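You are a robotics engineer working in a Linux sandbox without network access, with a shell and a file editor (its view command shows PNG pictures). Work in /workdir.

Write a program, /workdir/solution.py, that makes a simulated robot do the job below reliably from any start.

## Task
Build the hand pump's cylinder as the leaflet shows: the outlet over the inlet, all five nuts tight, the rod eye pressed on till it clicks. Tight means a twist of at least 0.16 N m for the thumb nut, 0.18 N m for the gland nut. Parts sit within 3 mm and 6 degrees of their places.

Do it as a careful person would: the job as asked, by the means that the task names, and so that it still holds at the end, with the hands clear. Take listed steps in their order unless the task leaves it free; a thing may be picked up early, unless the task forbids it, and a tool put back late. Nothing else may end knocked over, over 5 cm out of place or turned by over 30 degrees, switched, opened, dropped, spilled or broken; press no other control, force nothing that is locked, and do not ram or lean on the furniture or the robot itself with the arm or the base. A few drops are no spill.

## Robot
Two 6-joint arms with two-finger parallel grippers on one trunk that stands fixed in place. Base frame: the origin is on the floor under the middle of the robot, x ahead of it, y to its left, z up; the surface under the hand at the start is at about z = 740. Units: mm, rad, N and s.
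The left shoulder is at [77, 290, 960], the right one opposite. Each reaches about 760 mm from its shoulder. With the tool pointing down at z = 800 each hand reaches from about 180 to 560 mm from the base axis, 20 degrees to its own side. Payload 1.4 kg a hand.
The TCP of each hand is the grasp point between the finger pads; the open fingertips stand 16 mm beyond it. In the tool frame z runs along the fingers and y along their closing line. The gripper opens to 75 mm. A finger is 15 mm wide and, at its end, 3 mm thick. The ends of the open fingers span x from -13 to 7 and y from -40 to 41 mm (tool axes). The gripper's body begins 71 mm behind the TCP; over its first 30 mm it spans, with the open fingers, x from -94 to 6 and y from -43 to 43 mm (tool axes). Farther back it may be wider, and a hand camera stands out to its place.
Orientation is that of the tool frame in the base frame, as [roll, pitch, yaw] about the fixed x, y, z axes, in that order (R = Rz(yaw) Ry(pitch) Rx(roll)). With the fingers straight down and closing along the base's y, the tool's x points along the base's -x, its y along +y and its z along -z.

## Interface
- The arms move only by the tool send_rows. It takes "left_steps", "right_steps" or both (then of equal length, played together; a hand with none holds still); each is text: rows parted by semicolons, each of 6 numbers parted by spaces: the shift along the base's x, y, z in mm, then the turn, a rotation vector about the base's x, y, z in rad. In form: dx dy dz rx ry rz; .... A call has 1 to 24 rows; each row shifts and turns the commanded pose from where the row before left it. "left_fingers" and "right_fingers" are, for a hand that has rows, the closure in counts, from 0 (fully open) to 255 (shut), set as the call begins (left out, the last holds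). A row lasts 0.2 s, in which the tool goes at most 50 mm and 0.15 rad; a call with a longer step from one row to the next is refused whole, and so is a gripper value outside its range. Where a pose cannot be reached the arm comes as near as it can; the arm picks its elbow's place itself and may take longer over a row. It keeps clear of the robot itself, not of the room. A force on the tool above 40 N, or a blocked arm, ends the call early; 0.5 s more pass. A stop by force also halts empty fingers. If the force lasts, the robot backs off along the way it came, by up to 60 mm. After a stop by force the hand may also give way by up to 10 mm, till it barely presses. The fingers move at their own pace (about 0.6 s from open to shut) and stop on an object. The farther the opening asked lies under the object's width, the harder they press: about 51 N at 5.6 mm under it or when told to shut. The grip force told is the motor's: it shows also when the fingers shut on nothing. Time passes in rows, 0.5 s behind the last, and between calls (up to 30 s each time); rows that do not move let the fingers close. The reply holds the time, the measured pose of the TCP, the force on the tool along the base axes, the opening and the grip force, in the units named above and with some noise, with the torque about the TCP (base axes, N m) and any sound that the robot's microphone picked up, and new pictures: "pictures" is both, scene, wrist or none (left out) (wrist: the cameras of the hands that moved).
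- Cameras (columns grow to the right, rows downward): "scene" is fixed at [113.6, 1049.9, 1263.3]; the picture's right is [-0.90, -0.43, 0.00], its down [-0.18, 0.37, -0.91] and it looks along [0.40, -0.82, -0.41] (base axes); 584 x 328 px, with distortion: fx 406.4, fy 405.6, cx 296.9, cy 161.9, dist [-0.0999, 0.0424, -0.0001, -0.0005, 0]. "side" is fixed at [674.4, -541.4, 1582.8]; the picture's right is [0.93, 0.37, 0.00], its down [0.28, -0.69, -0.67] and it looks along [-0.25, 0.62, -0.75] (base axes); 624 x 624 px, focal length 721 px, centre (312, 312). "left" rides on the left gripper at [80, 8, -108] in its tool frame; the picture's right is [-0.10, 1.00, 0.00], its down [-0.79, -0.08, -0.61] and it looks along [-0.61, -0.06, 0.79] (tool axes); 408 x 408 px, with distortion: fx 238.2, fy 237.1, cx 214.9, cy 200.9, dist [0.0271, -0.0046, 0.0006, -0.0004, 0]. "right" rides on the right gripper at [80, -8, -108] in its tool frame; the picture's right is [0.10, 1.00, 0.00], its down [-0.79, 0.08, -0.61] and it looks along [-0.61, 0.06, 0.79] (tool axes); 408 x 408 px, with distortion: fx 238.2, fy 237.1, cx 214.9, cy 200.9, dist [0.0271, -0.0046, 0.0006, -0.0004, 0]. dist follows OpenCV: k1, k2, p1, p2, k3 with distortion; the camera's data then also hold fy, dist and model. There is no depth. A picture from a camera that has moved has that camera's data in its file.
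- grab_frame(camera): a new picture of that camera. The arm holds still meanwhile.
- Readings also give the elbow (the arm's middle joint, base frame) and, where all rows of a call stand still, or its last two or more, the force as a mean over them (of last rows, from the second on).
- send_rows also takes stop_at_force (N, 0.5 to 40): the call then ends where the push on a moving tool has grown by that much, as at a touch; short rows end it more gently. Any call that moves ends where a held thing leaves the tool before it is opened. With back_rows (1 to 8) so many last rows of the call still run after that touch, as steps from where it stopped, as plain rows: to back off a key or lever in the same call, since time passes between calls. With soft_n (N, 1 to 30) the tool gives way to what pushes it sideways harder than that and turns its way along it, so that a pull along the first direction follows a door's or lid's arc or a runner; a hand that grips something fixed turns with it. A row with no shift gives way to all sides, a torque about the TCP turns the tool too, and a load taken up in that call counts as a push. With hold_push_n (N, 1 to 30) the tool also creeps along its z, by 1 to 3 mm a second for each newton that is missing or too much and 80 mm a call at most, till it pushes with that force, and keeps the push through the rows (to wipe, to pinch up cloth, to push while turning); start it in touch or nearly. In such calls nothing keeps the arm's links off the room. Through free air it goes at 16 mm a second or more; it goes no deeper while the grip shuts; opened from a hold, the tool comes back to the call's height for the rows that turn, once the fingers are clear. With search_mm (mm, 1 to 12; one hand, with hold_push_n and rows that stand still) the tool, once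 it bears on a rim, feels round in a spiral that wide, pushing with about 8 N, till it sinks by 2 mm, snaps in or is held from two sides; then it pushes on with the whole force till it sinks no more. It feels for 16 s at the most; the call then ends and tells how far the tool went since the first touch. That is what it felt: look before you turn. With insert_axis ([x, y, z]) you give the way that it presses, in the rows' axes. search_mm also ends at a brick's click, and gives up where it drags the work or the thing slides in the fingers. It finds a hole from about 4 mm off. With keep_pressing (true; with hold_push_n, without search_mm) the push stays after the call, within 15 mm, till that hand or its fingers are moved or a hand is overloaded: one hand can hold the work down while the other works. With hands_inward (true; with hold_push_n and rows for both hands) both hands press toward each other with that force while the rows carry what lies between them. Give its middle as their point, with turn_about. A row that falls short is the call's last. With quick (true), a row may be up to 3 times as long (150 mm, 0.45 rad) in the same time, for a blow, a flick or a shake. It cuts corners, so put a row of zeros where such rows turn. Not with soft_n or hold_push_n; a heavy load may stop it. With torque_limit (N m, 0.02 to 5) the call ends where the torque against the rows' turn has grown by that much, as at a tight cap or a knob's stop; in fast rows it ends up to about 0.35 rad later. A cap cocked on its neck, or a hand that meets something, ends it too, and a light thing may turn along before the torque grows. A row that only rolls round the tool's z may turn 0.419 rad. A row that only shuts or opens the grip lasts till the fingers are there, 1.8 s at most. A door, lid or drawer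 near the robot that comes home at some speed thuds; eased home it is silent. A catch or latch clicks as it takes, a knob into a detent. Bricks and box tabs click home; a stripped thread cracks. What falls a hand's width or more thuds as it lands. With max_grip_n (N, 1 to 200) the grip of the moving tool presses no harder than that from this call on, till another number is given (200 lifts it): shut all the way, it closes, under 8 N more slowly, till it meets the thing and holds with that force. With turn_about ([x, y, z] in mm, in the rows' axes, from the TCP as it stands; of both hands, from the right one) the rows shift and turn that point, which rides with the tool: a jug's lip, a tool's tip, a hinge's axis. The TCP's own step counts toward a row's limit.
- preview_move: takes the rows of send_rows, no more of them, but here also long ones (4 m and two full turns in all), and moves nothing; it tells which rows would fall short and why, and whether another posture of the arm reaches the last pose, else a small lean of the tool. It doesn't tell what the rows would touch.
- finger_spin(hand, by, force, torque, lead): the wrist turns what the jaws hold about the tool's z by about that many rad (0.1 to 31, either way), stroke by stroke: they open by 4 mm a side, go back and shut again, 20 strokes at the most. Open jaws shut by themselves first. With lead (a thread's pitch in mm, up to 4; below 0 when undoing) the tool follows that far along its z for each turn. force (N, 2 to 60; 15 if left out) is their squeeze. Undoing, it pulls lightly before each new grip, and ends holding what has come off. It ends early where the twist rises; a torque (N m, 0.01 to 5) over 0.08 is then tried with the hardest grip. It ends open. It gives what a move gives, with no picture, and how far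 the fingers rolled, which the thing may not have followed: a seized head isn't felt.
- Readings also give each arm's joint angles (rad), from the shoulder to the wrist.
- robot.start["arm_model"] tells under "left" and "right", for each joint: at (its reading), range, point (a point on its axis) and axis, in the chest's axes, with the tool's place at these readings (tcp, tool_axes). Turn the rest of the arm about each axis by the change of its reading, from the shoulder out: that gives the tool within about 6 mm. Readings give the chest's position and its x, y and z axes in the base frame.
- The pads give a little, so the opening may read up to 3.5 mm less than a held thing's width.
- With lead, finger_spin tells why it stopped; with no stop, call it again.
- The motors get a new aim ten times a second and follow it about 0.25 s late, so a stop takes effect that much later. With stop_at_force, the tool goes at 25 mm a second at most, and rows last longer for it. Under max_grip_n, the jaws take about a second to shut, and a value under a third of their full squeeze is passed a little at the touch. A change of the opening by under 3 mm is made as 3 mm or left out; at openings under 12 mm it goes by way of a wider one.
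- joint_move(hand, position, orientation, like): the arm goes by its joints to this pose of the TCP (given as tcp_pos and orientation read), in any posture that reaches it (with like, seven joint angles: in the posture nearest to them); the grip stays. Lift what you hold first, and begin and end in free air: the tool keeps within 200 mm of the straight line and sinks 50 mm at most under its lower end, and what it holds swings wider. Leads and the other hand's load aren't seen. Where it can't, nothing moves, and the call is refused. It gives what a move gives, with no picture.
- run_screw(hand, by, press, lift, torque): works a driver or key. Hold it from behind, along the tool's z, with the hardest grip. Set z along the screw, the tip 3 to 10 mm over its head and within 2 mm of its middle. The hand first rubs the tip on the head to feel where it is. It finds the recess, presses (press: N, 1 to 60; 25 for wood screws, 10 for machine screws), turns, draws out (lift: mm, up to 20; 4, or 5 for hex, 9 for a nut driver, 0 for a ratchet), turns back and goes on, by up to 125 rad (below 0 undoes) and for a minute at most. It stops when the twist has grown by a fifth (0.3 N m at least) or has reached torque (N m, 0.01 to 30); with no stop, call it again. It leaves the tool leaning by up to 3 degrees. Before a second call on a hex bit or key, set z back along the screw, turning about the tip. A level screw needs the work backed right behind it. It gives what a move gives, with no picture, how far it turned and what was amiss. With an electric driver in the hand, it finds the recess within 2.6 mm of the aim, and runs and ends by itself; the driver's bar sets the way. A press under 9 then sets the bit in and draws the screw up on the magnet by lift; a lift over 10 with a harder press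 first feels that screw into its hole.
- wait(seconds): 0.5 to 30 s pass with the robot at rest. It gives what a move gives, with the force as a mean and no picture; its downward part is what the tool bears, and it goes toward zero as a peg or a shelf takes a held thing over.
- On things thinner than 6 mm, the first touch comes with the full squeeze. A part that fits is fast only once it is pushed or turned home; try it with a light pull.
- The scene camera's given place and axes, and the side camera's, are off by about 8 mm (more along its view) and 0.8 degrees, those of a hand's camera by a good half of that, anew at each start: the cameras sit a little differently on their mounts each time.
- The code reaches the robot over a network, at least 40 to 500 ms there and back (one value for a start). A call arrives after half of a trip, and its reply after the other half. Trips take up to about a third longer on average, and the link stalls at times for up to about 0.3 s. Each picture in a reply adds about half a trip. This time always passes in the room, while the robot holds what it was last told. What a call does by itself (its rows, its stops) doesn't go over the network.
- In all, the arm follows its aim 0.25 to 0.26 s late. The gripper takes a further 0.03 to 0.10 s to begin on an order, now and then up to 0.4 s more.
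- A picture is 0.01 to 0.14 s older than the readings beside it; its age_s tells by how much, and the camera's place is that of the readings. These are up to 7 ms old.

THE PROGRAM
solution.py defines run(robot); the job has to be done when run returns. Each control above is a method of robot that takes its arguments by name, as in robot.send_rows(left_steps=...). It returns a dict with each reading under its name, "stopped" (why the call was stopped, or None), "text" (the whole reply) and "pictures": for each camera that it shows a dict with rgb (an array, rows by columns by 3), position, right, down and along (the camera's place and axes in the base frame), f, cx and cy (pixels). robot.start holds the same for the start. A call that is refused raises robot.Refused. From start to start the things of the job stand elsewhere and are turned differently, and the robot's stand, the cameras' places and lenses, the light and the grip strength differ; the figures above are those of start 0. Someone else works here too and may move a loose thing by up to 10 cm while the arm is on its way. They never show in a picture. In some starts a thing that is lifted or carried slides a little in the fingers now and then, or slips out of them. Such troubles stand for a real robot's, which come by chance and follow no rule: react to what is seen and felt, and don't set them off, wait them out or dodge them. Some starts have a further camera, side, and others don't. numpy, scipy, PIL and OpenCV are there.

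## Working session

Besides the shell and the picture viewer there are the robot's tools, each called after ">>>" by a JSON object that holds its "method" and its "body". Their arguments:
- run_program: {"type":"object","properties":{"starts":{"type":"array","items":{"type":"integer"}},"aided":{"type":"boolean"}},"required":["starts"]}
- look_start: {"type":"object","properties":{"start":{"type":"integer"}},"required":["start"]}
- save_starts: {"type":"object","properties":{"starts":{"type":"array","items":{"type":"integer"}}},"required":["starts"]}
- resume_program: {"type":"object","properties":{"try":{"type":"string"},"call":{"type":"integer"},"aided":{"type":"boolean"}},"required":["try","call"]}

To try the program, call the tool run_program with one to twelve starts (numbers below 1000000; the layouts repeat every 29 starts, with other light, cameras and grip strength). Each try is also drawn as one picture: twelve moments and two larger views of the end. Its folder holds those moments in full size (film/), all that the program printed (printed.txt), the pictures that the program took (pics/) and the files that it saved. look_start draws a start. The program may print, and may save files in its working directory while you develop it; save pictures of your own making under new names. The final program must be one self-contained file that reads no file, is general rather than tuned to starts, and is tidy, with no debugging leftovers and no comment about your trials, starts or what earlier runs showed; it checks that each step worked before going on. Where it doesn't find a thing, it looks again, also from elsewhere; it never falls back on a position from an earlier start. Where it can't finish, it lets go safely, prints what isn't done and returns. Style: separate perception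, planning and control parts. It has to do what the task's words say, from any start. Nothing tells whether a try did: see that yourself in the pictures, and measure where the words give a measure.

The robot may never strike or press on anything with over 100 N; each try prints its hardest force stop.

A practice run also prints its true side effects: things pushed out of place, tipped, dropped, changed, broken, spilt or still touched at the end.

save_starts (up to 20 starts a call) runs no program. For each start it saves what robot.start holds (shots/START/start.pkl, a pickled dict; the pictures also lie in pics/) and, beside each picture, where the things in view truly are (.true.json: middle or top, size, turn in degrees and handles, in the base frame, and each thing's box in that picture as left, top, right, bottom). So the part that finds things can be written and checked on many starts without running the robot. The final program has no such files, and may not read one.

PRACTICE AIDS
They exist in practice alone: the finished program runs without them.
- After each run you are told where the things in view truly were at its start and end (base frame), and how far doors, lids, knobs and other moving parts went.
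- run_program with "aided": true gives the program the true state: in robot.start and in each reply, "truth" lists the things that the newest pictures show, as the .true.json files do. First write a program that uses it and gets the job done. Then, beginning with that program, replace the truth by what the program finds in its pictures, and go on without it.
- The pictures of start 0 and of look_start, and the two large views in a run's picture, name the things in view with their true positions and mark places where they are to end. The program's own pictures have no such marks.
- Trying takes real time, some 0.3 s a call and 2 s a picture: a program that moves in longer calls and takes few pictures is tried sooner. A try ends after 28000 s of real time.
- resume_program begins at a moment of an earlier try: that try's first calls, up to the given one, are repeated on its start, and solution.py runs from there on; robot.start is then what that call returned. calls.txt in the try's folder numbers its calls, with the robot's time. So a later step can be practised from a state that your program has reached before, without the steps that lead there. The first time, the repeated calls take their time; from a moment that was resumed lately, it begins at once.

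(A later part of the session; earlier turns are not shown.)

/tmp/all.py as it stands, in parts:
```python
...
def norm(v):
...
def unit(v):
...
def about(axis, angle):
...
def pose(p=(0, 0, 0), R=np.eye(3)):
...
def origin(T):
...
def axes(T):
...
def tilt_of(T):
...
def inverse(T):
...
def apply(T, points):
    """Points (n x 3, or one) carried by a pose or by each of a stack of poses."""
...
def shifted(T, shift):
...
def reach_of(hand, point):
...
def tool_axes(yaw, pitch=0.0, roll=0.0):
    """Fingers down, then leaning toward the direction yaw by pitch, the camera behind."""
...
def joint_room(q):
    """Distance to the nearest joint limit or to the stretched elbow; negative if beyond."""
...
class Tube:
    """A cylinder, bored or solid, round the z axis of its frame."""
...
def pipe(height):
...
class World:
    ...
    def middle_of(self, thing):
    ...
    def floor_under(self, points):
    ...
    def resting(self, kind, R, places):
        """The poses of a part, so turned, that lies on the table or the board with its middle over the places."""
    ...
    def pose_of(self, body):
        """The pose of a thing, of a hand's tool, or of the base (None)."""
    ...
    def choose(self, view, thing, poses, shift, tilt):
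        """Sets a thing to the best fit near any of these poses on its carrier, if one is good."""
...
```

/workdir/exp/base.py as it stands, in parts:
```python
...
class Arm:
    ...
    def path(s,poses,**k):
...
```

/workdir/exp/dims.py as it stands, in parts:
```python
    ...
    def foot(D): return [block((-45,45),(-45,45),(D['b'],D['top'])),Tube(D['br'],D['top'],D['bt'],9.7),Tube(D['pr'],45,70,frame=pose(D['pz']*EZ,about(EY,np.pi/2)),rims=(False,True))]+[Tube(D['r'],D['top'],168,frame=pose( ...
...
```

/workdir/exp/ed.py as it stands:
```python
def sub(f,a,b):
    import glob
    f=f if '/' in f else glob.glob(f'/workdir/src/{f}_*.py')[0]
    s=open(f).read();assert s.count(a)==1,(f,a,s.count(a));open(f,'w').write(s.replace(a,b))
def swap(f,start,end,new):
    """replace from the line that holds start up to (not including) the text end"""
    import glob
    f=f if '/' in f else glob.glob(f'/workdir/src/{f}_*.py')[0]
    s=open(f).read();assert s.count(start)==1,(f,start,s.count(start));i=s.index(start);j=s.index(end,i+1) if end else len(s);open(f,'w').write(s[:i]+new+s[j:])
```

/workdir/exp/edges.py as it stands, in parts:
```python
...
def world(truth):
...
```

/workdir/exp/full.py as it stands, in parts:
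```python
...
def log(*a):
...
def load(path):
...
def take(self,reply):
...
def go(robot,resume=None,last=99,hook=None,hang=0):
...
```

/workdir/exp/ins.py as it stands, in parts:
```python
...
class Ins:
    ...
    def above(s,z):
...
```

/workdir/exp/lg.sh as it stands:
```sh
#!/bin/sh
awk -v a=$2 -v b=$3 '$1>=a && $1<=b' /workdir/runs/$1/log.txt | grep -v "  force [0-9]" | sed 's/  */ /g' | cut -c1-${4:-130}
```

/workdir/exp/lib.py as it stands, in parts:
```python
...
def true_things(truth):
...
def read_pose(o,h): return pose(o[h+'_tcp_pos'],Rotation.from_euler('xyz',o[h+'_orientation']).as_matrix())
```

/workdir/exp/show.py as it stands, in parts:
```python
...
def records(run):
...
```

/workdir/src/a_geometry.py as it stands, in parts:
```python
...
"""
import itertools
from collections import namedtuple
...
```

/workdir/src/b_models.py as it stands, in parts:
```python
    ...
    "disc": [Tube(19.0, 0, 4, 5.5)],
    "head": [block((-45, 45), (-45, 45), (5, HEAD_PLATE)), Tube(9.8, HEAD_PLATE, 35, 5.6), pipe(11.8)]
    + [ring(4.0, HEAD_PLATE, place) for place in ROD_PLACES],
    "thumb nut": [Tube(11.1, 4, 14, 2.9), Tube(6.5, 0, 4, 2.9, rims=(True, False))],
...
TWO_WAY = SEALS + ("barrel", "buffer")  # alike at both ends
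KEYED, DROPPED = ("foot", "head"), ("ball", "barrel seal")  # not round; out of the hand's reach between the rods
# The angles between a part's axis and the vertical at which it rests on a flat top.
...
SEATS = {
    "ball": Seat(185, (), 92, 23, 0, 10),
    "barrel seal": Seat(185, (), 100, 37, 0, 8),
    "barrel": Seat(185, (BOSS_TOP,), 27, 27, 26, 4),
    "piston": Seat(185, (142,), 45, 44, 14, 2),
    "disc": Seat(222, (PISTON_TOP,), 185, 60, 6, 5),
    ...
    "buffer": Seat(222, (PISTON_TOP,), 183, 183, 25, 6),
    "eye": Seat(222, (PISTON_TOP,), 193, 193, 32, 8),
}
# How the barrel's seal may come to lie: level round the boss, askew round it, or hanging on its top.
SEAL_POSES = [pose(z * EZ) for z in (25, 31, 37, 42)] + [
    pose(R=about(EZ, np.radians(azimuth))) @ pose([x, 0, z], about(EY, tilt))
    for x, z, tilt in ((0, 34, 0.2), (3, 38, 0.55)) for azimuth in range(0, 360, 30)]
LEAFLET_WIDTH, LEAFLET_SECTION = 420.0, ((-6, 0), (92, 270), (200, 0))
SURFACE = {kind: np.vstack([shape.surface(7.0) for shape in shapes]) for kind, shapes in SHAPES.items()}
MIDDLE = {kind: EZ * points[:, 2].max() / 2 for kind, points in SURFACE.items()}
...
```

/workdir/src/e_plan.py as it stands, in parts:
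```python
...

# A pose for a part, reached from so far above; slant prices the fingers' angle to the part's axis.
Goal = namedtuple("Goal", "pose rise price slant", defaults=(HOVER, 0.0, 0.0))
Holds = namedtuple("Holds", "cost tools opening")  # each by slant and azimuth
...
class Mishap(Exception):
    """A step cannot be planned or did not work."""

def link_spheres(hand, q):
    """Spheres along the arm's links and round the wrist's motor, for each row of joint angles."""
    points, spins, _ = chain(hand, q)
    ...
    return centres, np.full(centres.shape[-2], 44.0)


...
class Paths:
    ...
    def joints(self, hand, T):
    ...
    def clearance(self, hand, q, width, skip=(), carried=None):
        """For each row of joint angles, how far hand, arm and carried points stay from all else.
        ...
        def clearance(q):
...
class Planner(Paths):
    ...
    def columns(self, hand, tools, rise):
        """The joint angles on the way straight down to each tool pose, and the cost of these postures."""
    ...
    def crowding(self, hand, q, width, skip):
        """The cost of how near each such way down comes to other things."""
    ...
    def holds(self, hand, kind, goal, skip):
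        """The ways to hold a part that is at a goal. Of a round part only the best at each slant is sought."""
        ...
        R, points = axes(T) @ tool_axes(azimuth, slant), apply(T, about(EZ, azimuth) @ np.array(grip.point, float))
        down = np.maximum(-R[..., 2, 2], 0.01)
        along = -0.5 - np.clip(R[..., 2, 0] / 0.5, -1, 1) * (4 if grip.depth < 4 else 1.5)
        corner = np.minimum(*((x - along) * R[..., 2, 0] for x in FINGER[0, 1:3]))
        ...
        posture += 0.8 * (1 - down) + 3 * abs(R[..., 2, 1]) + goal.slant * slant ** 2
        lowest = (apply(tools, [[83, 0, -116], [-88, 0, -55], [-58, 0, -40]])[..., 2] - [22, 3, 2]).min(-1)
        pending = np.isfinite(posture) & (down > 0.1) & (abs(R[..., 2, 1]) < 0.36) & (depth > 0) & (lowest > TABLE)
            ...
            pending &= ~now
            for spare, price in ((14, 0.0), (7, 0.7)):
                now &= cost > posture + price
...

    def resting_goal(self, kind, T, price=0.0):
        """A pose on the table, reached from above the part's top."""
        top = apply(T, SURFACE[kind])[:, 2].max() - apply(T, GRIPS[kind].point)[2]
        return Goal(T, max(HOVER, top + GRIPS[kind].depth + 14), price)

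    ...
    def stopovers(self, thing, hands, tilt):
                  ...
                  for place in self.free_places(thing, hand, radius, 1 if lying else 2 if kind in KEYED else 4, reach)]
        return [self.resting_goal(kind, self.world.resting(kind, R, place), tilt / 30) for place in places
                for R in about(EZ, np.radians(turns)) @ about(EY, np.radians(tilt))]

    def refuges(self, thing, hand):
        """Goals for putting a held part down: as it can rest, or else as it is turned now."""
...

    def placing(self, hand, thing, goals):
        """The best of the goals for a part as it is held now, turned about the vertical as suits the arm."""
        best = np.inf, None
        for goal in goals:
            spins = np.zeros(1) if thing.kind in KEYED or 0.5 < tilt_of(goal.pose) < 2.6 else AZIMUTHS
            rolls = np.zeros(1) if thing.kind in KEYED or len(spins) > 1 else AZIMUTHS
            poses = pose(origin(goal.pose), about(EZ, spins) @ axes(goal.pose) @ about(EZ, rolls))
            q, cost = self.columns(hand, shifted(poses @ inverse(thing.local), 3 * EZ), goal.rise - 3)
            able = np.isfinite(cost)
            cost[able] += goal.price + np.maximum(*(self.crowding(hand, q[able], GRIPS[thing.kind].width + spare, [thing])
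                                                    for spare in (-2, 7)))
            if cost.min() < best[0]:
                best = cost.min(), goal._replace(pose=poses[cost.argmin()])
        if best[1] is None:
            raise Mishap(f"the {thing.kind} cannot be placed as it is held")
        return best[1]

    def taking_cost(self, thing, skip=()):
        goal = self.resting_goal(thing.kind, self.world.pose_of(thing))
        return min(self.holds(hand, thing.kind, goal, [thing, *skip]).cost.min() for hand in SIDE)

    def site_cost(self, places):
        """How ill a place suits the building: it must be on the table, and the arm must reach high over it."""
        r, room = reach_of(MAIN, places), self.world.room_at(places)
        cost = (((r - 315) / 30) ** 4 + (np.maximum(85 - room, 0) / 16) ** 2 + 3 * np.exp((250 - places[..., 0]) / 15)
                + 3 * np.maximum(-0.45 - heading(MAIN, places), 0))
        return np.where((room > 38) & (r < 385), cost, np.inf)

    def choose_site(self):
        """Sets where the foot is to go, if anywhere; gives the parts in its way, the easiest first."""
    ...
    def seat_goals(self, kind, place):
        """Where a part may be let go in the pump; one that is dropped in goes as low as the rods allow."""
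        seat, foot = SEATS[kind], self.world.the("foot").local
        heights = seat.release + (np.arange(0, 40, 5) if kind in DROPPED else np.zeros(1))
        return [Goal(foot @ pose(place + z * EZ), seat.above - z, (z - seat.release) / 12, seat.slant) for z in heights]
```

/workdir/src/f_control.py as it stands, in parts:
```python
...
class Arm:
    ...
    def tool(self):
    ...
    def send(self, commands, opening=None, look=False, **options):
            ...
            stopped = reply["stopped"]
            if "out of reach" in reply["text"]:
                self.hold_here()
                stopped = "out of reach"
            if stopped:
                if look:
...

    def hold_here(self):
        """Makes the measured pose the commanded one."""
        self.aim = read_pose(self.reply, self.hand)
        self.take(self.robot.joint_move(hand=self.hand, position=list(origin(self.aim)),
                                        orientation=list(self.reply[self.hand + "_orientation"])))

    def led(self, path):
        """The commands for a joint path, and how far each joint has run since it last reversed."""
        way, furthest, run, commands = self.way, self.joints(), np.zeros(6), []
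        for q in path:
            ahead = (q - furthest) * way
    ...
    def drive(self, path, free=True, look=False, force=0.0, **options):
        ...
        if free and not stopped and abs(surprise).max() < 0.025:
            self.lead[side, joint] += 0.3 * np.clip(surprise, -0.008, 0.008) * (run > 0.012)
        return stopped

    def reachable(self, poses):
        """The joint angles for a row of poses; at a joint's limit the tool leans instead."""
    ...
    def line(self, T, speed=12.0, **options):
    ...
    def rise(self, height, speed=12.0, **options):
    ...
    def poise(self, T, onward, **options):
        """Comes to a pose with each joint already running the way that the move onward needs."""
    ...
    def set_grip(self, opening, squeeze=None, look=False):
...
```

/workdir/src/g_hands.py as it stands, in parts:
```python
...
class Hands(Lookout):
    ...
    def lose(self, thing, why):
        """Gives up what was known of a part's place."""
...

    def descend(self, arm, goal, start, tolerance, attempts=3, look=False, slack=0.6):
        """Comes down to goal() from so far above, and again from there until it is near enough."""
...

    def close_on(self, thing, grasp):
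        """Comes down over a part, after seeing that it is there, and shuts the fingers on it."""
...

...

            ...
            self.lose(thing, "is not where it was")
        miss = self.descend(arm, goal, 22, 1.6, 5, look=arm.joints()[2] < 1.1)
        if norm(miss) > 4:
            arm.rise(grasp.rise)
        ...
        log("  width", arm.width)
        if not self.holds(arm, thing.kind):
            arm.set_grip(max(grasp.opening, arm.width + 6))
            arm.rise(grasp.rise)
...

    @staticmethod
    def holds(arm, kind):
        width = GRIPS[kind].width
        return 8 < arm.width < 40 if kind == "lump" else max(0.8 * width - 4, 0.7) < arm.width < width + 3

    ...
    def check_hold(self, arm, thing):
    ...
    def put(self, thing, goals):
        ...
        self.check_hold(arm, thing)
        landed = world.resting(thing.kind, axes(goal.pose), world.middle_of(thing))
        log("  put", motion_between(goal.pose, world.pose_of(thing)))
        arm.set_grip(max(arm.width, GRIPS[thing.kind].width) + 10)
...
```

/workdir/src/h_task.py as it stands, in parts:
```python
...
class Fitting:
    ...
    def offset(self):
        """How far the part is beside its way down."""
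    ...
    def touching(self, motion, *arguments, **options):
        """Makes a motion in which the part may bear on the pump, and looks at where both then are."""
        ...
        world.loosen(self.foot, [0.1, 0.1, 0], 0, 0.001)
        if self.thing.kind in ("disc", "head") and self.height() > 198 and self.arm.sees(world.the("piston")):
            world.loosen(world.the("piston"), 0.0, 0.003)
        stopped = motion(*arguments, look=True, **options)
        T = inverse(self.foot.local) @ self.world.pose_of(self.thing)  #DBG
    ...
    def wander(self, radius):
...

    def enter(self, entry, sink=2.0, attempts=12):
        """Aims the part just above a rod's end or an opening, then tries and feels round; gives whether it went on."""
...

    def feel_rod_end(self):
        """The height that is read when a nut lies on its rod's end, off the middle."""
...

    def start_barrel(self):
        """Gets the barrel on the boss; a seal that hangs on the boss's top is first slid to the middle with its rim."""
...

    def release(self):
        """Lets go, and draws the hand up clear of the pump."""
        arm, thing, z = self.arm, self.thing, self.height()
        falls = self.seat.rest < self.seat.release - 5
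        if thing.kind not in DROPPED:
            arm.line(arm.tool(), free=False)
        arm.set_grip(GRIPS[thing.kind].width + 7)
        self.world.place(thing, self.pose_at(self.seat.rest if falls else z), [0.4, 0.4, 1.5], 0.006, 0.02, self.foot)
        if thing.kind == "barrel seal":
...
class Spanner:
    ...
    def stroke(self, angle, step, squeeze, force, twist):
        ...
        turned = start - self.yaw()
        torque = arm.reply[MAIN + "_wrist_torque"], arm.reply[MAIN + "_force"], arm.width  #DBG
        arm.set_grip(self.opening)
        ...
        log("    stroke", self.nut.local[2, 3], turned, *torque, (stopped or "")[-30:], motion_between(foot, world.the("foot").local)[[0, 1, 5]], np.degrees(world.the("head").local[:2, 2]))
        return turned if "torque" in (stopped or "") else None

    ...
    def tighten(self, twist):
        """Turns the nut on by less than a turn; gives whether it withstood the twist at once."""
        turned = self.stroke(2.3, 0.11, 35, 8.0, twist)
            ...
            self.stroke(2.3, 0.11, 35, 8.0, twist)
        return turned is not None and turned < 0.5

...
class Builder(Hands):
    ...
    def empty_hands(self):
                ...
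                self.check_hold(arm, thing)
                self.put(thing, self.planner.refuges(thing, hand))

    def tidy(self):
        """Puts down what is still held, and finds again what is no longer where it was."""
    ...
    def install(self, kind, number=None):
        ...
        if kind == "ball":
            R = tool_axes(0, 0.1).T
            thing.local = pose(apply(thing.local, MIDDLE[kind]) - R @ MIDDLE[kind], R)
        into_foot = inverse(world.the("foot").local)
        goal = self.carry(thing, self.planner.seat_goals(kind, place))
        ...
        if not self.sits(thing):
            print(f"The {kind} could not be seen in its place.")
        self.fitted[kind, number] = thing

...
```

```bash
cd /workdir/exp && export OMP_NUM_THREADS=1 && cat > q6.py <<'E'
import sys,re
run,a,b=sys.argv[1],int(sys.argv[2]),int(sys.argv[3]);k=-1;out=''
for l in open(f'../runs/{run}/log.txt'):
    w=l.split()
    if not w or not w[0].isdigit() or not a<=int(w[0])<=b: continue
    if w[1]=='spanner': k+=1;out+=('\n' if k%4==0 else ' | ')
    if w[1]=='stroke':
        m=re.findall(r'\[([^\]]*)\]',l);out+=f" {float(w[2]):.1f}/{w[3]}/"+('S' if 'measured' in l else m[0].split(',')[2].strip())+(f"(f{m[2].split()[2]})" if abs(float(m[2].split()[2]))>.02 else '')
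print(out)
E
python q6.py 035_start6 524 911; python q6.py 035_start6 1007 1090;python q6.py 035_start2 718 879; python q6.py 035_start2 986 1044; python - <<'E'
from show import *
R=records('035_start6');print([t for t in R[-1][6] if 'nut' in t['name']][:1])
E
grep "spot" ../runs/035_start5/log.txt | head -14| sed 's/  */ /g' | grep -e "-2[01]"
```

```text
 158.7/2.29/0.07 158.2/2.3/0.07 |  158.2/2.29/0.05 157.8/2.29/0.05 |  158.0/2.29/0.07 157.6/2.29/0.1 |  158.0/2.29/0.11 157.6/2.29/0.06
 158.0/2.29/0.03 157.8/2.29/0.06 |  157.3/2.28/0.08 157.2/1.59/S |  157.3/2.0/S |  157.3/2.26/0.2 157.3/0.16/S
 157.6/2.25/0.22 157.4/0.08/S |  156.7/1.38/S |  157.1/1.17/S |  156.7/0.76/S
 157.2/0.08/S |  156.6/0.27/S |  156.6/0.15/S |  157.2/0.53/S
 157.3/0.07/S |  156.7/0.27/S |  156.4/0.11/S |  157.0/0.7/S
 157.0/0.1/S |  156.3/2.26/0.4 156.4/0.44/S |  156.1/0.09/S |  156.7/0.14/S
 156.8/2.26/0.38 156.8/0.05/S |  156.1/0.71/S |  156.1/1.1/S |  155.2/0.16/S
 156.2/0.14/S |  156.1/0.06/S |  155.9/0.11/S

 165.6/2.3/0.12 165.1/2.3/0.08 |  164.7/2.3/0.09 164.1/2.3/0.09 |  163.6/2.3/0.08 163.1/0.98/S |  163.0/0.27/S
 162.9/0.3/S

 157.6/2.29/0.0 157.1/1.79/S |  157.5/2.27/0.15 157.2/1.83/S |  157.9/2.28/0.03 157.8/2.28/0.05 |  157.5/2.27/0.04 157.2/1.37/S
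 157.5/0.3/S |  157.2/0.24/S |  157.3/2.25/0.28 157.4/0.15/S |  157.1/2.22/S
 157.4/0.18/S |  157.1/0.21/S |  157.2/0.13/S |  157.2/0.08/S

 166.9/2.29/0.09 166.3/2.29/0.08 |  166.0/1.35/S |  165.8/0.1/S |  165.6/0.34/S
[{'name': 'thumb nut', 'centre': [433.0, 224.0, 903.0], 'size': [23.0, 23.0, 14.0], 'yaw': 45.0, 'tilt': 0, 'foot_top_z': [896.0, 910.0]}]
 43 spot [ 288. -206. 752.] [('buffer', (0.79), 0), ('buffer', (0.34), 82), ('ball', (0.2), 0)]
 49 spot [ 556. -210. 752.] [('thumb nut', (0.71), 1), ('thumb nut', (0.53), 178), ('thumb nut', (0.36), 83)]
```

```bash
cd /workdir/exp && export OMP_NUM_THREADS=1 && cat > mv.py <<'E'
"""mv.py runprefix: things that truly moved before the program first went for them"""
from show import *
for run in sorted((os.path.basename(d) for d in glob.glob(f'../runs/{sys.argv[1]}*')),key=lambda s:int(s.split('start')[1])):
    first={};s=int(run.split('start')[1])
    for l in open(f'../runs/{run}/log.txt'):
        if ' hover ' in l:
            for k in set(PARTS):
                if f'hover {k} (' in l or f'hover {k} N' in l or 'lump' in l and k not in LARGE: first.setdefault(k,int(l.split()[0]))
    last={};out=[]
    for r in records(run):
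        for k,P,t in true_things(r[6]):
            if k=='thumb nut' or r[0]>first.get(k,1e9) or k=='foot' and r[0]>first.get('barrel',1e9): continue
            c=np.array(t['centre'])
            if k in last and norm(c-last[k][1])>2.5: out.append(f'{k} {last[k][0]}-{r[0]} {(c-last[k][1]).round()}')
            last[k]=r[0],c
    print(run,out)
E
python mv.py 035; python mv.py 033; ./lg.sh 035_start5 95 140 120 | grep -v miss
```

```text
035_start0 []
035_start1 ['gland seal 93-97 [ 2. -2.  0.]']
035_start2 []
035_start3 ['buffer 158-159 [-44.  25.   0.]']
035_start4 []
035_start5 ['head 142-143 [-4. 19.  0.]']
035_start6 []
035_start7 []
035_start8 []
035_start9 []
033_start0 ['eye 44-46 [83. 56.  0.]']
033_start1 ['gland seal 93-97 [ 3. -1.  0.]']
033_start2 ['gland seal 148-155 [4. 1. 0.]', 'board 148-155 [3. 1. 0.]']
033_start4 []
033_start6 ['barrel 49-50 [-11.  -9.   5.]', 'barrel 50-51 [-8. 29.  1.]', 'barrel 51-52 [-19.  26. -36.]', 'barrel 80-81 [-2.  3.  0.]', 'barrel 81-82 [0. 8. 0.]']
033_start7 []
 95 sits None [ 0. 0. 23.]
 95 ===== 1 fit ('barrel seal',) 366.7
 95 move barrel seal right [ 5.73 10. 0.1 ] from [ 496.91 -262.6 760.62] 0 to [430. 36. 740.]
 97 hover barrel seal ((0.87), (0.2), 149)
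 100 width 5.6
 101 held ((0.81), (3.1), 157) [-0.89 0.3 0.18 -0. 0.01 0. ] 5.6
 104 put [-2.08 -0.77 0.65 -0. 0. 0. ]
 106 move barrel seal left [ 3.72 10. 0.41] from [427.86 35.38 740. ] 0 to None
 108 hover barrel seal ((0.97), (0.5), 152)
 115 width 5.2
 116 held ((0.89), (12.8), 156) [-2.4 0.51 -0.08 0. 0. -0. ] 5.2
 130 [130] heard: thud
 131 released ((0.75), (1.0), 98) [-0.11 0. 33.62]
 131 ===== 2 fit ('barrel',) 457.1
 131 move barrel left [ 5.41 50. 0.35] from [643.41 48.79 739.24] 0 to [490. 324. 740.]
 132 hover barrel ((0.38), (8.8), 157)
```

```bash
cd /workdir/exp && export OMP_NUM_THREADS=1 && cat > ch.py <<'E'
"""ch.py runprefix: per fit step: number of aims, heights of first 'line' touches (* if loaded)"""
import sys,re,glob,collections
D=collections.defaultdict(list)
for d in sorted(glob.glob(f'../runs/{sys.argv[1]}*')):
    kind=None
    for l in open(d+'/log.txt'):
        w=l.split()
        if '=====' in l: kind=l.split("'")[1] if ' fit ' in l else None;cur=[d.split('start')[1]+':',0];D[kind].append(cur)
        elif kind and len(w)>1 and w[1]=='miss' and not l.strip().endswith(']'): cur[1]+=1
        elif kind and len(w)>1 and w[1]=='line':
            m=re.findall(r'\[([^\]]*)\]',l);cur.append(f"{float(m[0].split()[2]):.1f}"+'*'*(float(m[2].split(',')[2])>2.5))
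for k,v in D.items():
    if k not in(None,'ball','barrel seal'): print(k,' | '.join(f'{c[0]}{c[1]} '+' '.join(c[2:7]) for c in v))
E
python ch.py 035; python ch.py 033
```

```text
barrel 0:36 49.5* 49.7* 49.4* 49.3* 49.2* | 1:4 40.1 | 2:2 40.2 | 3:9 49.1* 49.5 49.1 49.3 45.7* | 4:12 50.2* 50.4* 50.1* 50.5* 49.8* | 5:3 39.9 | 6:2 40.4 | 7:9 49.2* 49.5* 49.4* 48.9* 47.3* | 8:21 48.7 49.0 44.8* 44.0* 43.7* | 9:4 41.4
piston 1:5 139.7 | 2:6 137.3 | 3:2 136.1 | 4:4 137.7 | 5:2 137.8 | 6:2 138.2 | 7:2 137.5 | 8:5 138.1 137.4 | 9:10 138.7
disc 1:0  | 2:4 208.8 204.8 | 3:0  | 4:2 204.3 | 5:2 205.3 | 6:1 202.2 | 7:0  | 8:0  | 9:12 208.4* 208.5* 208.8* 208.7* 208.3
head 2:8 201.8 202.1* 159.3 | 4:3 195.4 158.2 | 5:6 201.7 201.7 197.8 159.9 | 6:5 202.5 157.5
thumb nut 2:1 168.9 165.4 | 2:2 168.9* 165.4 | 2:3 168.9* 163.6 | 2:3 169.1* 166.7 | 4:3 168.6* 164.8 | 5:2 168.2* 168.0* | 5:3 168.9* 164.9 | 5:29 168.9* 169.7* 169.8* 169.9* 169.9* | 6:4 168.8* 164.9 | 6:1 168.9* 165.1 | 6:1 169.5* 164.0 | 6:2 169.8* 169.7
gland seal 2:7 207.3* 205.9* 205.6 | 6:3 204.2
gland nut 2:3 190.6 | 6:6 186.9
buffer 2:2 203.3 | 6:2 201.2
eye 2:0  | 6:5 200.4
barrel 0:0  | 1:0  | 2:0  | 4:0  | 6:0  | 7:0 
piston 0:0 137.1 138.5 | 1:0 137.7 | 2:0 136.5 | 4:0 137.8 | 7:0 138.1
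disc 0:0 204.4 | 1:0  | 2:0 207.4 | 4:0 204.6 | 7:0 202.3
head 0:0 199.6 160.4 | 2:0 204.2 160.0 202.4 160.0 203.1 | 4:0 201.5 160.4 203.1 159.4 202.9 | 7:0 202.5 157.8 202.4 158.1 203.2
thumb nut 0:0 167.0 | 0:0 166.9 169.7 166.7* 166.2* 167.0* | 2:0 168.8* | 2:0 167.9* 167.6* 168.6* 167.1 166.9* | 7:0 164.0 | 7:0 165.6 166.6 165.7* 166.2* 166.2
```

```bash
cd /workdir/exp && export OMP_NUM_THREADS=1 && cp -r ../src ../old/src_035 && PYTHONPATH=. python - <<'E'
from ed import *
sub('b','''Tube(9.8, HEAD_PLATE, 35, 5.6), pipe(11.8)]
    + [ring''','''Tube(9.8, HEAD_PLATE, 35, 5.6), Tube(22.3, 0, 5), pipe(11.8)]
    + [ring''')
sub('b','"ball": Seat(185, (), 92, 23, 0, 10)','"ball": Seat(185, (), 50, 23, 0, 0)')
sub('b','"barrel seal": Seat(185, (), 100,','"barrel seal": Seat(185, (), 120,')
sub('b','"piston": Seat(185, (142,), 45, 44, 14, 2)','"piston": Seat(185, (142,), 44.8, 44.8, 14, 2)')
sub('b','"eye": Seat(222, (PISTON_TOP,), 193, 193, 32, 8)','"eye": Seat(222, (PISTON_TOP,), 196, 196, 30, 8)')
swap('b',"# How the barrel's seal may come","LEAFLET_WIDTH",'''# How the barrel's seal may come to lie: level round the boss, askew round it, or hanging on its top.
SEAL_POSES = [pose(z * EZ) for z in range(24, 42, 3)] + [
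    pose(R=about(EZ, np.radians(azimuth))) @ pose([x, 0, z], about(EY, tilt))
    for x, z, tilt, step in ((0, 31, 0.2, 45), (0, 36, 0.2, 45), (4.5, 39, 0.55, 20), (9, 39, 0.56, 20))
    for azimuth in range(0, 360, step)]
''')
sub('b','''KEYED, DROPPED = ("foot", "head"), ("ball", "barrel seal")  # not round; out of the hand's reach between the rods''',
'''KEYED, DROPPED = ("foot", "head"), ("ball", "barrel seal")  # not round; let go above their places''')
# planning
sub('e','''# A pose for a part, reached from so far above; slant prices the fingers' angle to the part's axis.
Goal = namedtuple("Goal", "pose rise price slant", defaults=(HOVER, 0.0, 0.0))''','''# A pose for a part, reached from so far above. Slant prices the fingers' angle to the part's axis;
# by the angle rock the part may be tipped as it is let go.
Goal = namedtuple("Goal", "pose rise price slant rock", defaults=(HOVER, 0.0, 0.0, 0.0))''')
sub('e','''def link_spheres(''','''def release_opening(kind):
    """How far the fingers open in the pump; with the ball they are between two rods."""
    return GRIPS[kind].width + (4 if kind == "ball" else 7)


def link_spheres(''')
sub('e','''        down = np.maximum(-R[..., 2, 2], 0.01)
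''','''        pitch = np.arctan2(-R[..., 2, 0], -R[..., 2, 2])
        R = R @ about(EY, np.clip(pitch - np.clip(pitch, -0.52, 0.77), -goal.rock, goal.rock))
        down = np.maximum(-R[..., 2, 2], 0.01)
''')
sub('e','- [22, 3, 2]).min(-1)','- [22, 9, 6]).min(-1)')
sub('e','for spare, price in ((14, 0.0), (7, 0.7)):','for spare, price in ((20, 0.0), (14, 0.3), (7, 1.0))[kind in SEALS:]:')
sub('e','''        return Goal(T, max(HOVER, top + GRIPS[kind].depth + 14), price)''','''        return Goal(T, max(HOVER, top + GRIPS[kind].depth + 14), price, rock=rock * (kind not in LARGE))''')
sub('e','def resting_goal(self, kind, T, price=0.0):','def resting_goal(self, kind, T, price=0.0, rock=0.0):')
sub('e','self.world.resting(kind, R, place), tilt / 30) for','self.world.resting(kind, R, place), tilt / 30, 0.22) for')
swap('e','    def placing(','    def taking_cost','''    def placing(self, hand, thing, goals):
        """The best of the goals for a part as it is held now, turned and tipped as suits the arm."""
        kind, best = thing.kind, (np.inf, None)
        for goal in goals:
            spins = np.zeros(1) if kind in KEYED or 0.5 < tilt_of(goal.pose) < 2.6 else np.radians(np.arange(0, 360, 5))
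            rolls = np.zeros(1) if kind in KEYED or len(spins) > 1 else AZIMUTHS
            level = pose(origin(goal.pose), about(EZ, spins) @ axes(goal.pose) @ about(EZ, rolls))
            for share in (0, 1, -1, 0.85, -0.85, 0.5, -0.5) if goal.rock else (0,):
                price = goal.price + 0.7 * abs(share)
                if price < best[0]:
                    poses = level @ pose(MIDDLE[kind], about(thing.local[1, :3], share * goal.rock)) @ pose(-MIDDLE[kind])
                    cost = price + self.placing_cost(hand, thing, poses @ inverse(thing.local), goal.rise)
                    if cost.min() < best[0]:
                        best = cost.min(), goal._replace(pose=poses[cost.argmin()])
        if best[1] is None:
            raise Mishap(f"the {kind} cannot be placed as it is held")
        self.dbg = best[0]
        return best[1]

    def placing_cost(self, hand, thing, tools, rise):
        """The cost of coming down to each tool pose with a part, or as near to it as the fingertips allow."""
        tips = apply(tools, [[FINGER[0, 1], 0, 16], [FINGER[0, 2], 0, 16]])
        lift = np.maximum(3, 2 + (self.world.floor_under(tips) - tips[..., 2]).max(-1))
        q, cost = self.columns(hand, shifted(tools, lift[:, None] * EZ), rise - 3)
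        able, widths = np.isfinite(cost), (GRIPS[thing.kind].width - 2, release_opening(thing.kind))
        cost[able] += np.maximum(*(self.crowding(hand, q[able], width, [thing]) for width in widths))
        return cost

''')
sub('e','''        heights = seat.release + (np.arange(0, 40, 5) if kind in DROPPED else np.zeros(1))
        return [Goal(foot @ pose(place + z * EZ), seat.above - z, (z - seat.release) / 12, seat.slant) for z in heights]''',
'''        heights = np.linspace(seat.release, 140, 6) if kind in DROPPED else [seat.release]
        return [Goal(foot @ pose(place + z * EZ), seat.above - z, (z - seat.release) / 6, seat.slant, 0.95 * (kind == "ball"))
                for z in heights]''')
# control
sub('f','''            if "out of reach" in reply["text"]:
                self.hold_here()
                stopped = "out of reach"
''','''            if "out of reach" in reply["text"] or "force" in (stopped or ""):
                self.hold_here()
                stopped = stopped or "out of reach"
''')
swap('f','    def hold_here','    def led','''    def hold_here(self):
        """Makes the measured pose the commanded one, after the robot has changed that by itself."""
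        here = read_pose(self.reply, self.hand)
        with contextlib.suppress(self.robot.Refused):
            reply = self.robot.joint_move(hand=self.hand, position=list(origin(here)),
                                          orientation=list(self.reply[self.hand + "_orientation"]))
            self.aim = here
            self.take(reply)

''')
sub('f','''np.clip(surprise, -0.008, 0.008) * (run > 0.012)
''','''np.clip(surprise, -0.008, 0.008) * (run > 0.012)
        elif free:  #DBG
            log("    surprise", (surprise * 1000).round(), self.reply[self.hand + "_force"])
''')
sub('a','import itertools','import contextlib\nimport itertools')
swap('g','    def descend(','    def close_on','''    def descend(self, arm, goal, start, tolerance, attempts=3, look=False, slack=0.6, pause=None):
        """Comes down to goal() from so far above, and again from there until it is near enough.

        It goes on from the height pause only if it is well on its way there.
        """
        bias = np.zeros(3)
        for attempt in range(attempts):
            stopped = arm.poise(shifted(goal(), bias + start * EZ), shifted(goal(), bias))
            for height in (pause, 0) if pause else (0,):
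                stopped = stopped or arm.line(shifted(goal(), bias + height * EZ), 6.0, look=look)
                if stopped:
                    raise Mishap(f"the {arm.hand} arm was stopped on its way down: {stopped}")
                miss = origin(arm.tool()) - origin(goal()) - height * EZ
                if norm(miss[:2]) > 3:
                    break
            log("    miss", miss, height)
            near = max(norm(miss[:2]), abs(miss[2]) - slack) < tolerance * (1 + attempt / attempts)
            if near and not height or attempt == attempts - 1:
                return miss + height * EZ
            bias = np.clip(bias - miss * (0.7 if norm(miss) > 2.5 else 1 / (attempt + 2)), [-12, -12, -6], 12)
            arm.rise(start - height)

''')
sub('g','''        miss = self.descend(arm, goal, 22, 1.6, 5, look=arm.joints()[2] < 1.1)
        if norm(miss) > 4:''','''        over = apply(thing.local, thing.surface)[:, 2].max() + 4 - apply(goal(), 16 * EZ)[2]
        pause = over if over < 24 and thing.kind not in SEALS else None
        miss = self.descend(arm, goal, max(22, (pause or 0) + 14), 1.6, 6, arm.joints()[2] < 1.1, pause=pause)
        if norm(miss) > 4:''')
sub('g','''        if not self.holds(arm, thing.kind):
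            arm.set_grip(max(grasp''','''        if not self.holds(arm, thing.kind, 0.0):
            arm.set_grip(max(grasp''')
sub('g','''    def holds(arm, kind):
        width = GRIPS[kind].width
        return 8 < arm.width < 40 if kind == "lump" else max(0.8 * width - 4, 0.7) < arm.width < width + 3''','''    def holds(arm, kind, squash=0.2):
        width = GRIPS[kind].width
        return 8 < arm.width < 40 if kind == "lump" else max((1 - squash) * width - 4, 0.7) < arm.width < width + 3''')
sub('g','''        landed = world.resting(thing.kind, axes(goal.pose), world.middle_of(thing))
''','''        rest = np.radians(min(RESTS.get(thing.kind, (0,)), key=lambda tilt: abs(np.radians(tilt) - tilt_of(goal.pose))))
        settling = about(unit(np.cross(EZ, goal.pose[:3, 2])), rest - tilt_of(goal.pose))
        landed = world.resting(thing.kind, settling @ axes(goal.pose), world.middle_of(thing))
''')
# fitting
swap('h','''        if self.thing.kind in ("disc", "head") and self.height() > 198''','        stopped = motion','')
swap('h','    def enter(','    def feel_rod_end','''    def sight_rod(self):
        """Finds the end of the piston's rod, which is free to lean, before the held part hides it."""
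        piston = self.world.the("piston")
        self.world.place(piston, pose(SEATS["piston"].rest * EZ), [0.3, 0.3, 0.6], 0.007, 0, self.foot)
        self.arm.line(self.tool(PISTON_TOP + 28), 8.0, look=True, free=False)
        self.world.place(piston, piston.local, 0.03, 0.0006, 0, self.foot)
        log("    rod", apply(piston.local, 2 * MIDDLE["piston"]))

    def aim(self, z, aside):
        """Brings the part to a height, ready to go on down; gives the shift of the commands that this needs."""
        arm, bias = self.arm, aside
        for attempt in range(9):
            arm.line(self.tool(z + 10), 7.0, free=False)
            arm.poise(shifted(self.tool(z + 10), bias), shifted(self.tool(z - 2), bias))
            arm.line(shifted(self.tool(z), bias), 5.0, look=True)
            self.hands.check_hold(arm, self.thing)
            miss = self.offset() - aside
            log("    miss", miss, self.height() - z)
            if norm(miss) < 0.75 + 0.15 * attempt:
                break
            bias = bias - np.clip(miss + min(self.height() - z, 0) * EZ, -2.5, 2.5) / (1.5 + attempt / 2)
        return bias * [1, 1, 0]

    def enter(self, entry, sink=2.0):
        """Aims the part just above a rod's end or an opening, then tries and feels round; gives whether it went on.

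        Later tries are made nearer to the camera and farther from it, for it judges that direction least well.
        """
        arm = self.arm
        for tries, shift in enumerate((0, 0, 1.3, -1.3, 2.4, -2.4)):
            if self.thing.kind in ("disc", "head") and entry > ROD_TOP:
                self.sight_rod()
            bias = self.aim(entry + 3, shift * unit(arm.tool()[:3, 0] * [1, 1, 0]))
            self.touching(arm.line, shifted(self.tool(entry - 3.5), bias), 3.0, free=False)
            if self.thing.kind == "barrel" and self.height() > entry + 3.6:  # it stands on the seal
                return False
            if self.height() > entry - 2:
                force = min(self.seat.push, 4 + 3 * tries, 13)
                self.touching(arm.press, [self.tool(entry - 3)] * 6, -force * EZ, 1.0)
            for radius in (1.6, 2.4 + 0.2 * tries):
                if self.height() > entry - 2:
                    self.wander(radius)
            if norm(self.offset()) < 9 and self.height() < entry - (sink if norm(self.offset()) < 2.3 else 2):
                return True
        return False

    def push(self, goal, margin=2.5):
        """Pushes the part down to a height or a snap, harder while it stays behind; gives whether it got there."""
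        force, step, stalls, self.arm.heard = 0.0, 8.0, 0, ""
        for _ in range(30):
            z = self.height()
            if self.thing.kind == "eye" and any(sound in self.arm.heard for sound in ("snap", "click")):
                return True
            if z < goal + 0.8 or stalls > 1:
                break
            to = max(z - step, goal - 1)
            poses = [self.tool(level) for level in np.r_[np.linspace(z, to, 5), to]]
            self.touching(self.arm.press, poses, -force * EZ, 1.0)
            gone = z - self.height()
            log("       force", force)
            stalls += gone < 0.5 and force >= self.seat.push * (0.45 if z < goal + margin else 1)
            force = np.clip(force + np.clip(0.5 * (self.height() - to) + 3 * (gone < 1), -5, 6), 0, self.seat.push)
            step = np.clip(2 * gone, 2, 20)
        return self.height() < goal + margin

''')
swap('h','    def start_barrel','    def release','''    def lever_seal(self, low_side):
        """Lowers the barrel's rim into the loop of the hanging seal, and pushes the seal's high side off the boss."""
        arm, planner, spins = self.arm, self.hands.planner, np.radians(np.arange(-90, 91, 15))
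        places = pose(origin(self.place), about(EZ, spins) @ axes(self.place))
        q = planner.joints(MAIN, shifted(self.foot.local @ places @ inverse(self.thing.local), 16 * low_side + 17 * EZ))
        able = np.flatnonzero(joint_room(q) > 0.1)
        if len(able):
            room = np.minimum(planner.clearance(MAIN, q[able], arm.width), 5) - abs(spins[able])
            self.place = places[able[room.argmax()]]
            log("    lever", low_side, room.max())
        arm.line(shifted(self.tool(80), 16 * low_side), 10.0)
        self.hands.descend(arm, lambda: shifted(self.tool(60), 16 * low_side), 16, 1.5, 3, True, 2.0)
        self.touching(arm.line, shifted(self.tool(BOSS_TOP + 1.5), 16 * low_side), 3.0, free=False)
        self.touching(arm.line, shifted(self.tool(BOSS_TOP + 1.5), -3 * low_side), 1.2, free=False)
        arm.rise(20, 8.0, free=False)

    def start_barrel(self):
        """Gets the barrel on the boss, once the seal is seen to lie round that."""
        seal, place = self.world.the("barrel seal"), self.place
        for _ in range(8):
            self.arm.line(self.tool(80), 10.0, look=True, free=False)
            self.world.choose(self.arm.view, seal, SEAL_POSES, 1.0, 0.05)
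            if tilt_of(seal.local) > 0.35:
                self.lever_seal(unit(self.world.pose_of(seal)[:3, 2] * [1, 1, 0]))
            elif self.place is not place:
                self.place = place
            elif self.enter(BOSS_TOP):
                return True
        return False

    def insert(self):
        seat, kind, arm = self.seat, self.thing.kind, self.arm
        if kind in DROPPED:
            z = self.place[2, 3]
            arm.line(self.tool(z + 16), 8.0, look=True, free=False)
            self.hands.descend(arm, lambda: self.tool(z), 16, 0.4 if z > 80 else 2.2, 16, True, 2.0)
            return self.hands.check_hold(arm, self.thing)
        if kind == "thumb nut":
            started = self.enter(self.feel_rod_end(), 0.9)
        else:
            started = self.start_barrel() if kind == "barrel" else all(self.enter(entry) for entry in seat.entries)
        if not started:
            raise Mishap(f"the {kind} does not go on")
        if kind in ("gland seal", "buffer"):
            arm.set_grip(0, 35)
            self.push(seat.release)  # the next part takes it the rest of the way
        elif kind == "eye":
            if not self.push(seat.release - 12) and self.height() > seat.release + 1:
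                raise Mishap("the eye does not click home")
        elif kind != "thumb nut":
            for radius in np.arange(1.2, 3.5, 0.3):
                if self.push(seat.release, 14 if kind == "piston" else 2.5):
                    return
                self.wander(radius)
            raise Mishap(f"the {kind} does not go down")

''')
sub('h','''        falls = self.seat.rest < self.seat.release - 5
''','''        falls = self.seat.rest < self.seat.release or thing.kind == "piston"
''')
sub('h','''        arm.set_grip(GRIPS[thing.kind].width + 7)
''','''        arm.set_grip(release_opening(thing.kind))
        if thing.kind == "ball":
            self.place = pose()
''')
sub('h','''        torque = arm.reply[MAIN + "_wrist_torque"], arm''','''        slipped = arm.reply[MAIN + "_wrist_torque"][2] > twist + 0.11
        torque = arm.reply[MAIN + "_wrist_torque"], arm''')
sub('h','''        return turned if "torque" in (stopped or "") else None''','''        return turned if "torque" in (stopped or "") else 0.0 if slipped else None''')
sub('h','''gives whether it withstood the twist at once."""''','''gives whether it soon withstood the twist."""''')
sub('h','turned < 0.5','turned < 0.9')
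sub('h','''                self.put(thing, self.planner.refuges(thing, hand))
''','''                self.put(thing, self.planner.refuges(thing, hand))
                thing.misses = 2  # it may not be lying as was thought
''')
sub('h','''            R = tool_axes(0, 0.1).T
            thing.local = pose(apply(thing.local, MIDDLE[kind]) - R @ MIDDLE[kind], R)
''','''            thing.local = pose(apply(thing.local, MIDDLE[kind]) + MIDDLE[kind], FINGERS_DOWN)
''')
sub('h','''            print(f"The {kind} could not be seen in its place.")
''','''            self.lose(thing, "is not in its place")
''')
E
cat > q7.py <<'E'
from full import *
import lib
lib.log=lambda *a:None
for s in range(10):
    n,k,job=load(sorted(glob.glob(f'../runs/035_start{s}/ck_*'),key=lambda p:int(p.split('_')[-1][:-4]))[1]);W=job.world;P=job.planner
    t=W.the('ball');W.place(t,pose([-.5,0,11.5+9.2],FINGERS_DOWN),1,0,0,'left');t0=time.time()
    g=P.placing('left',t,P.seat_goals('ball',np.zeros(3)));T=g.pose@inverse(t.local);q=P.joints('left',T)
    print(s,round(reach_of('left',origin(g.pose))),apply(g.pose,MIDDLE['ball'])[2].round()-740,np.degrees(np.arcsin(-T[2,0])).round(),q,P.joints('left',shifted(T,g.rise*EZ))[3].round(2),P.clearance('left',q,23,[t]),round(P.dbg,1),round(time.time()-t0,1))
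E
python q7.py
```

```text
0 329 58.0 -54.0 [ 0.88  0.67  2.21  0.39  2.52 -1.29] 0.89 [2.56] 4.4 0.8
1 363 94.0 27.0 [0.78 0.25 2.12 0.4  1.85 0.68] 0.79 [1.52] 8.7 1.1
2 335 58.0 -54.0 [-0.69  0.59  2.51 -0.21  0.7   1.91] 0.44 [3.07] 6.9 1.2
3 325 59.0 -54.0 [ 0.99  0.71  2.14  0.51  2.47 -1.3 ] 0.99 [2.57] 4.4 0.8
4 327 95.0 27.0 [ 0.19  0.1   2.33  0.27  1.57 -0.05] 0.69 [1.31] 8.5 1.2
5 344 58.0 -54.0 [-0.17  0.64  2.36  0.04  0.66  1.85] 0.61 [2.37] 5.3 0.7
6 356 58.0 -54.0 [ 0.81  0.76  2.02  0.52  2.45 -1.25] 0.97 [2.51] 4.4 0.8
7 328 58.0 -54.0 [ 0.97  0.75  2.06  0.6   2.49 -1.23] 1.06 [2.54] 4.4 0.8
8 333 59.0 -54.0 [ 0.78  0.86  1.85  0.88  2.47 -1.08] 1.29 [2.55] 4.6 0.8
9 337 59.0 -54.0 [ 0.64  0.69  2.18  0.37  2.48 -1.41] 0.86 [2.54] 4.4 0.8
```

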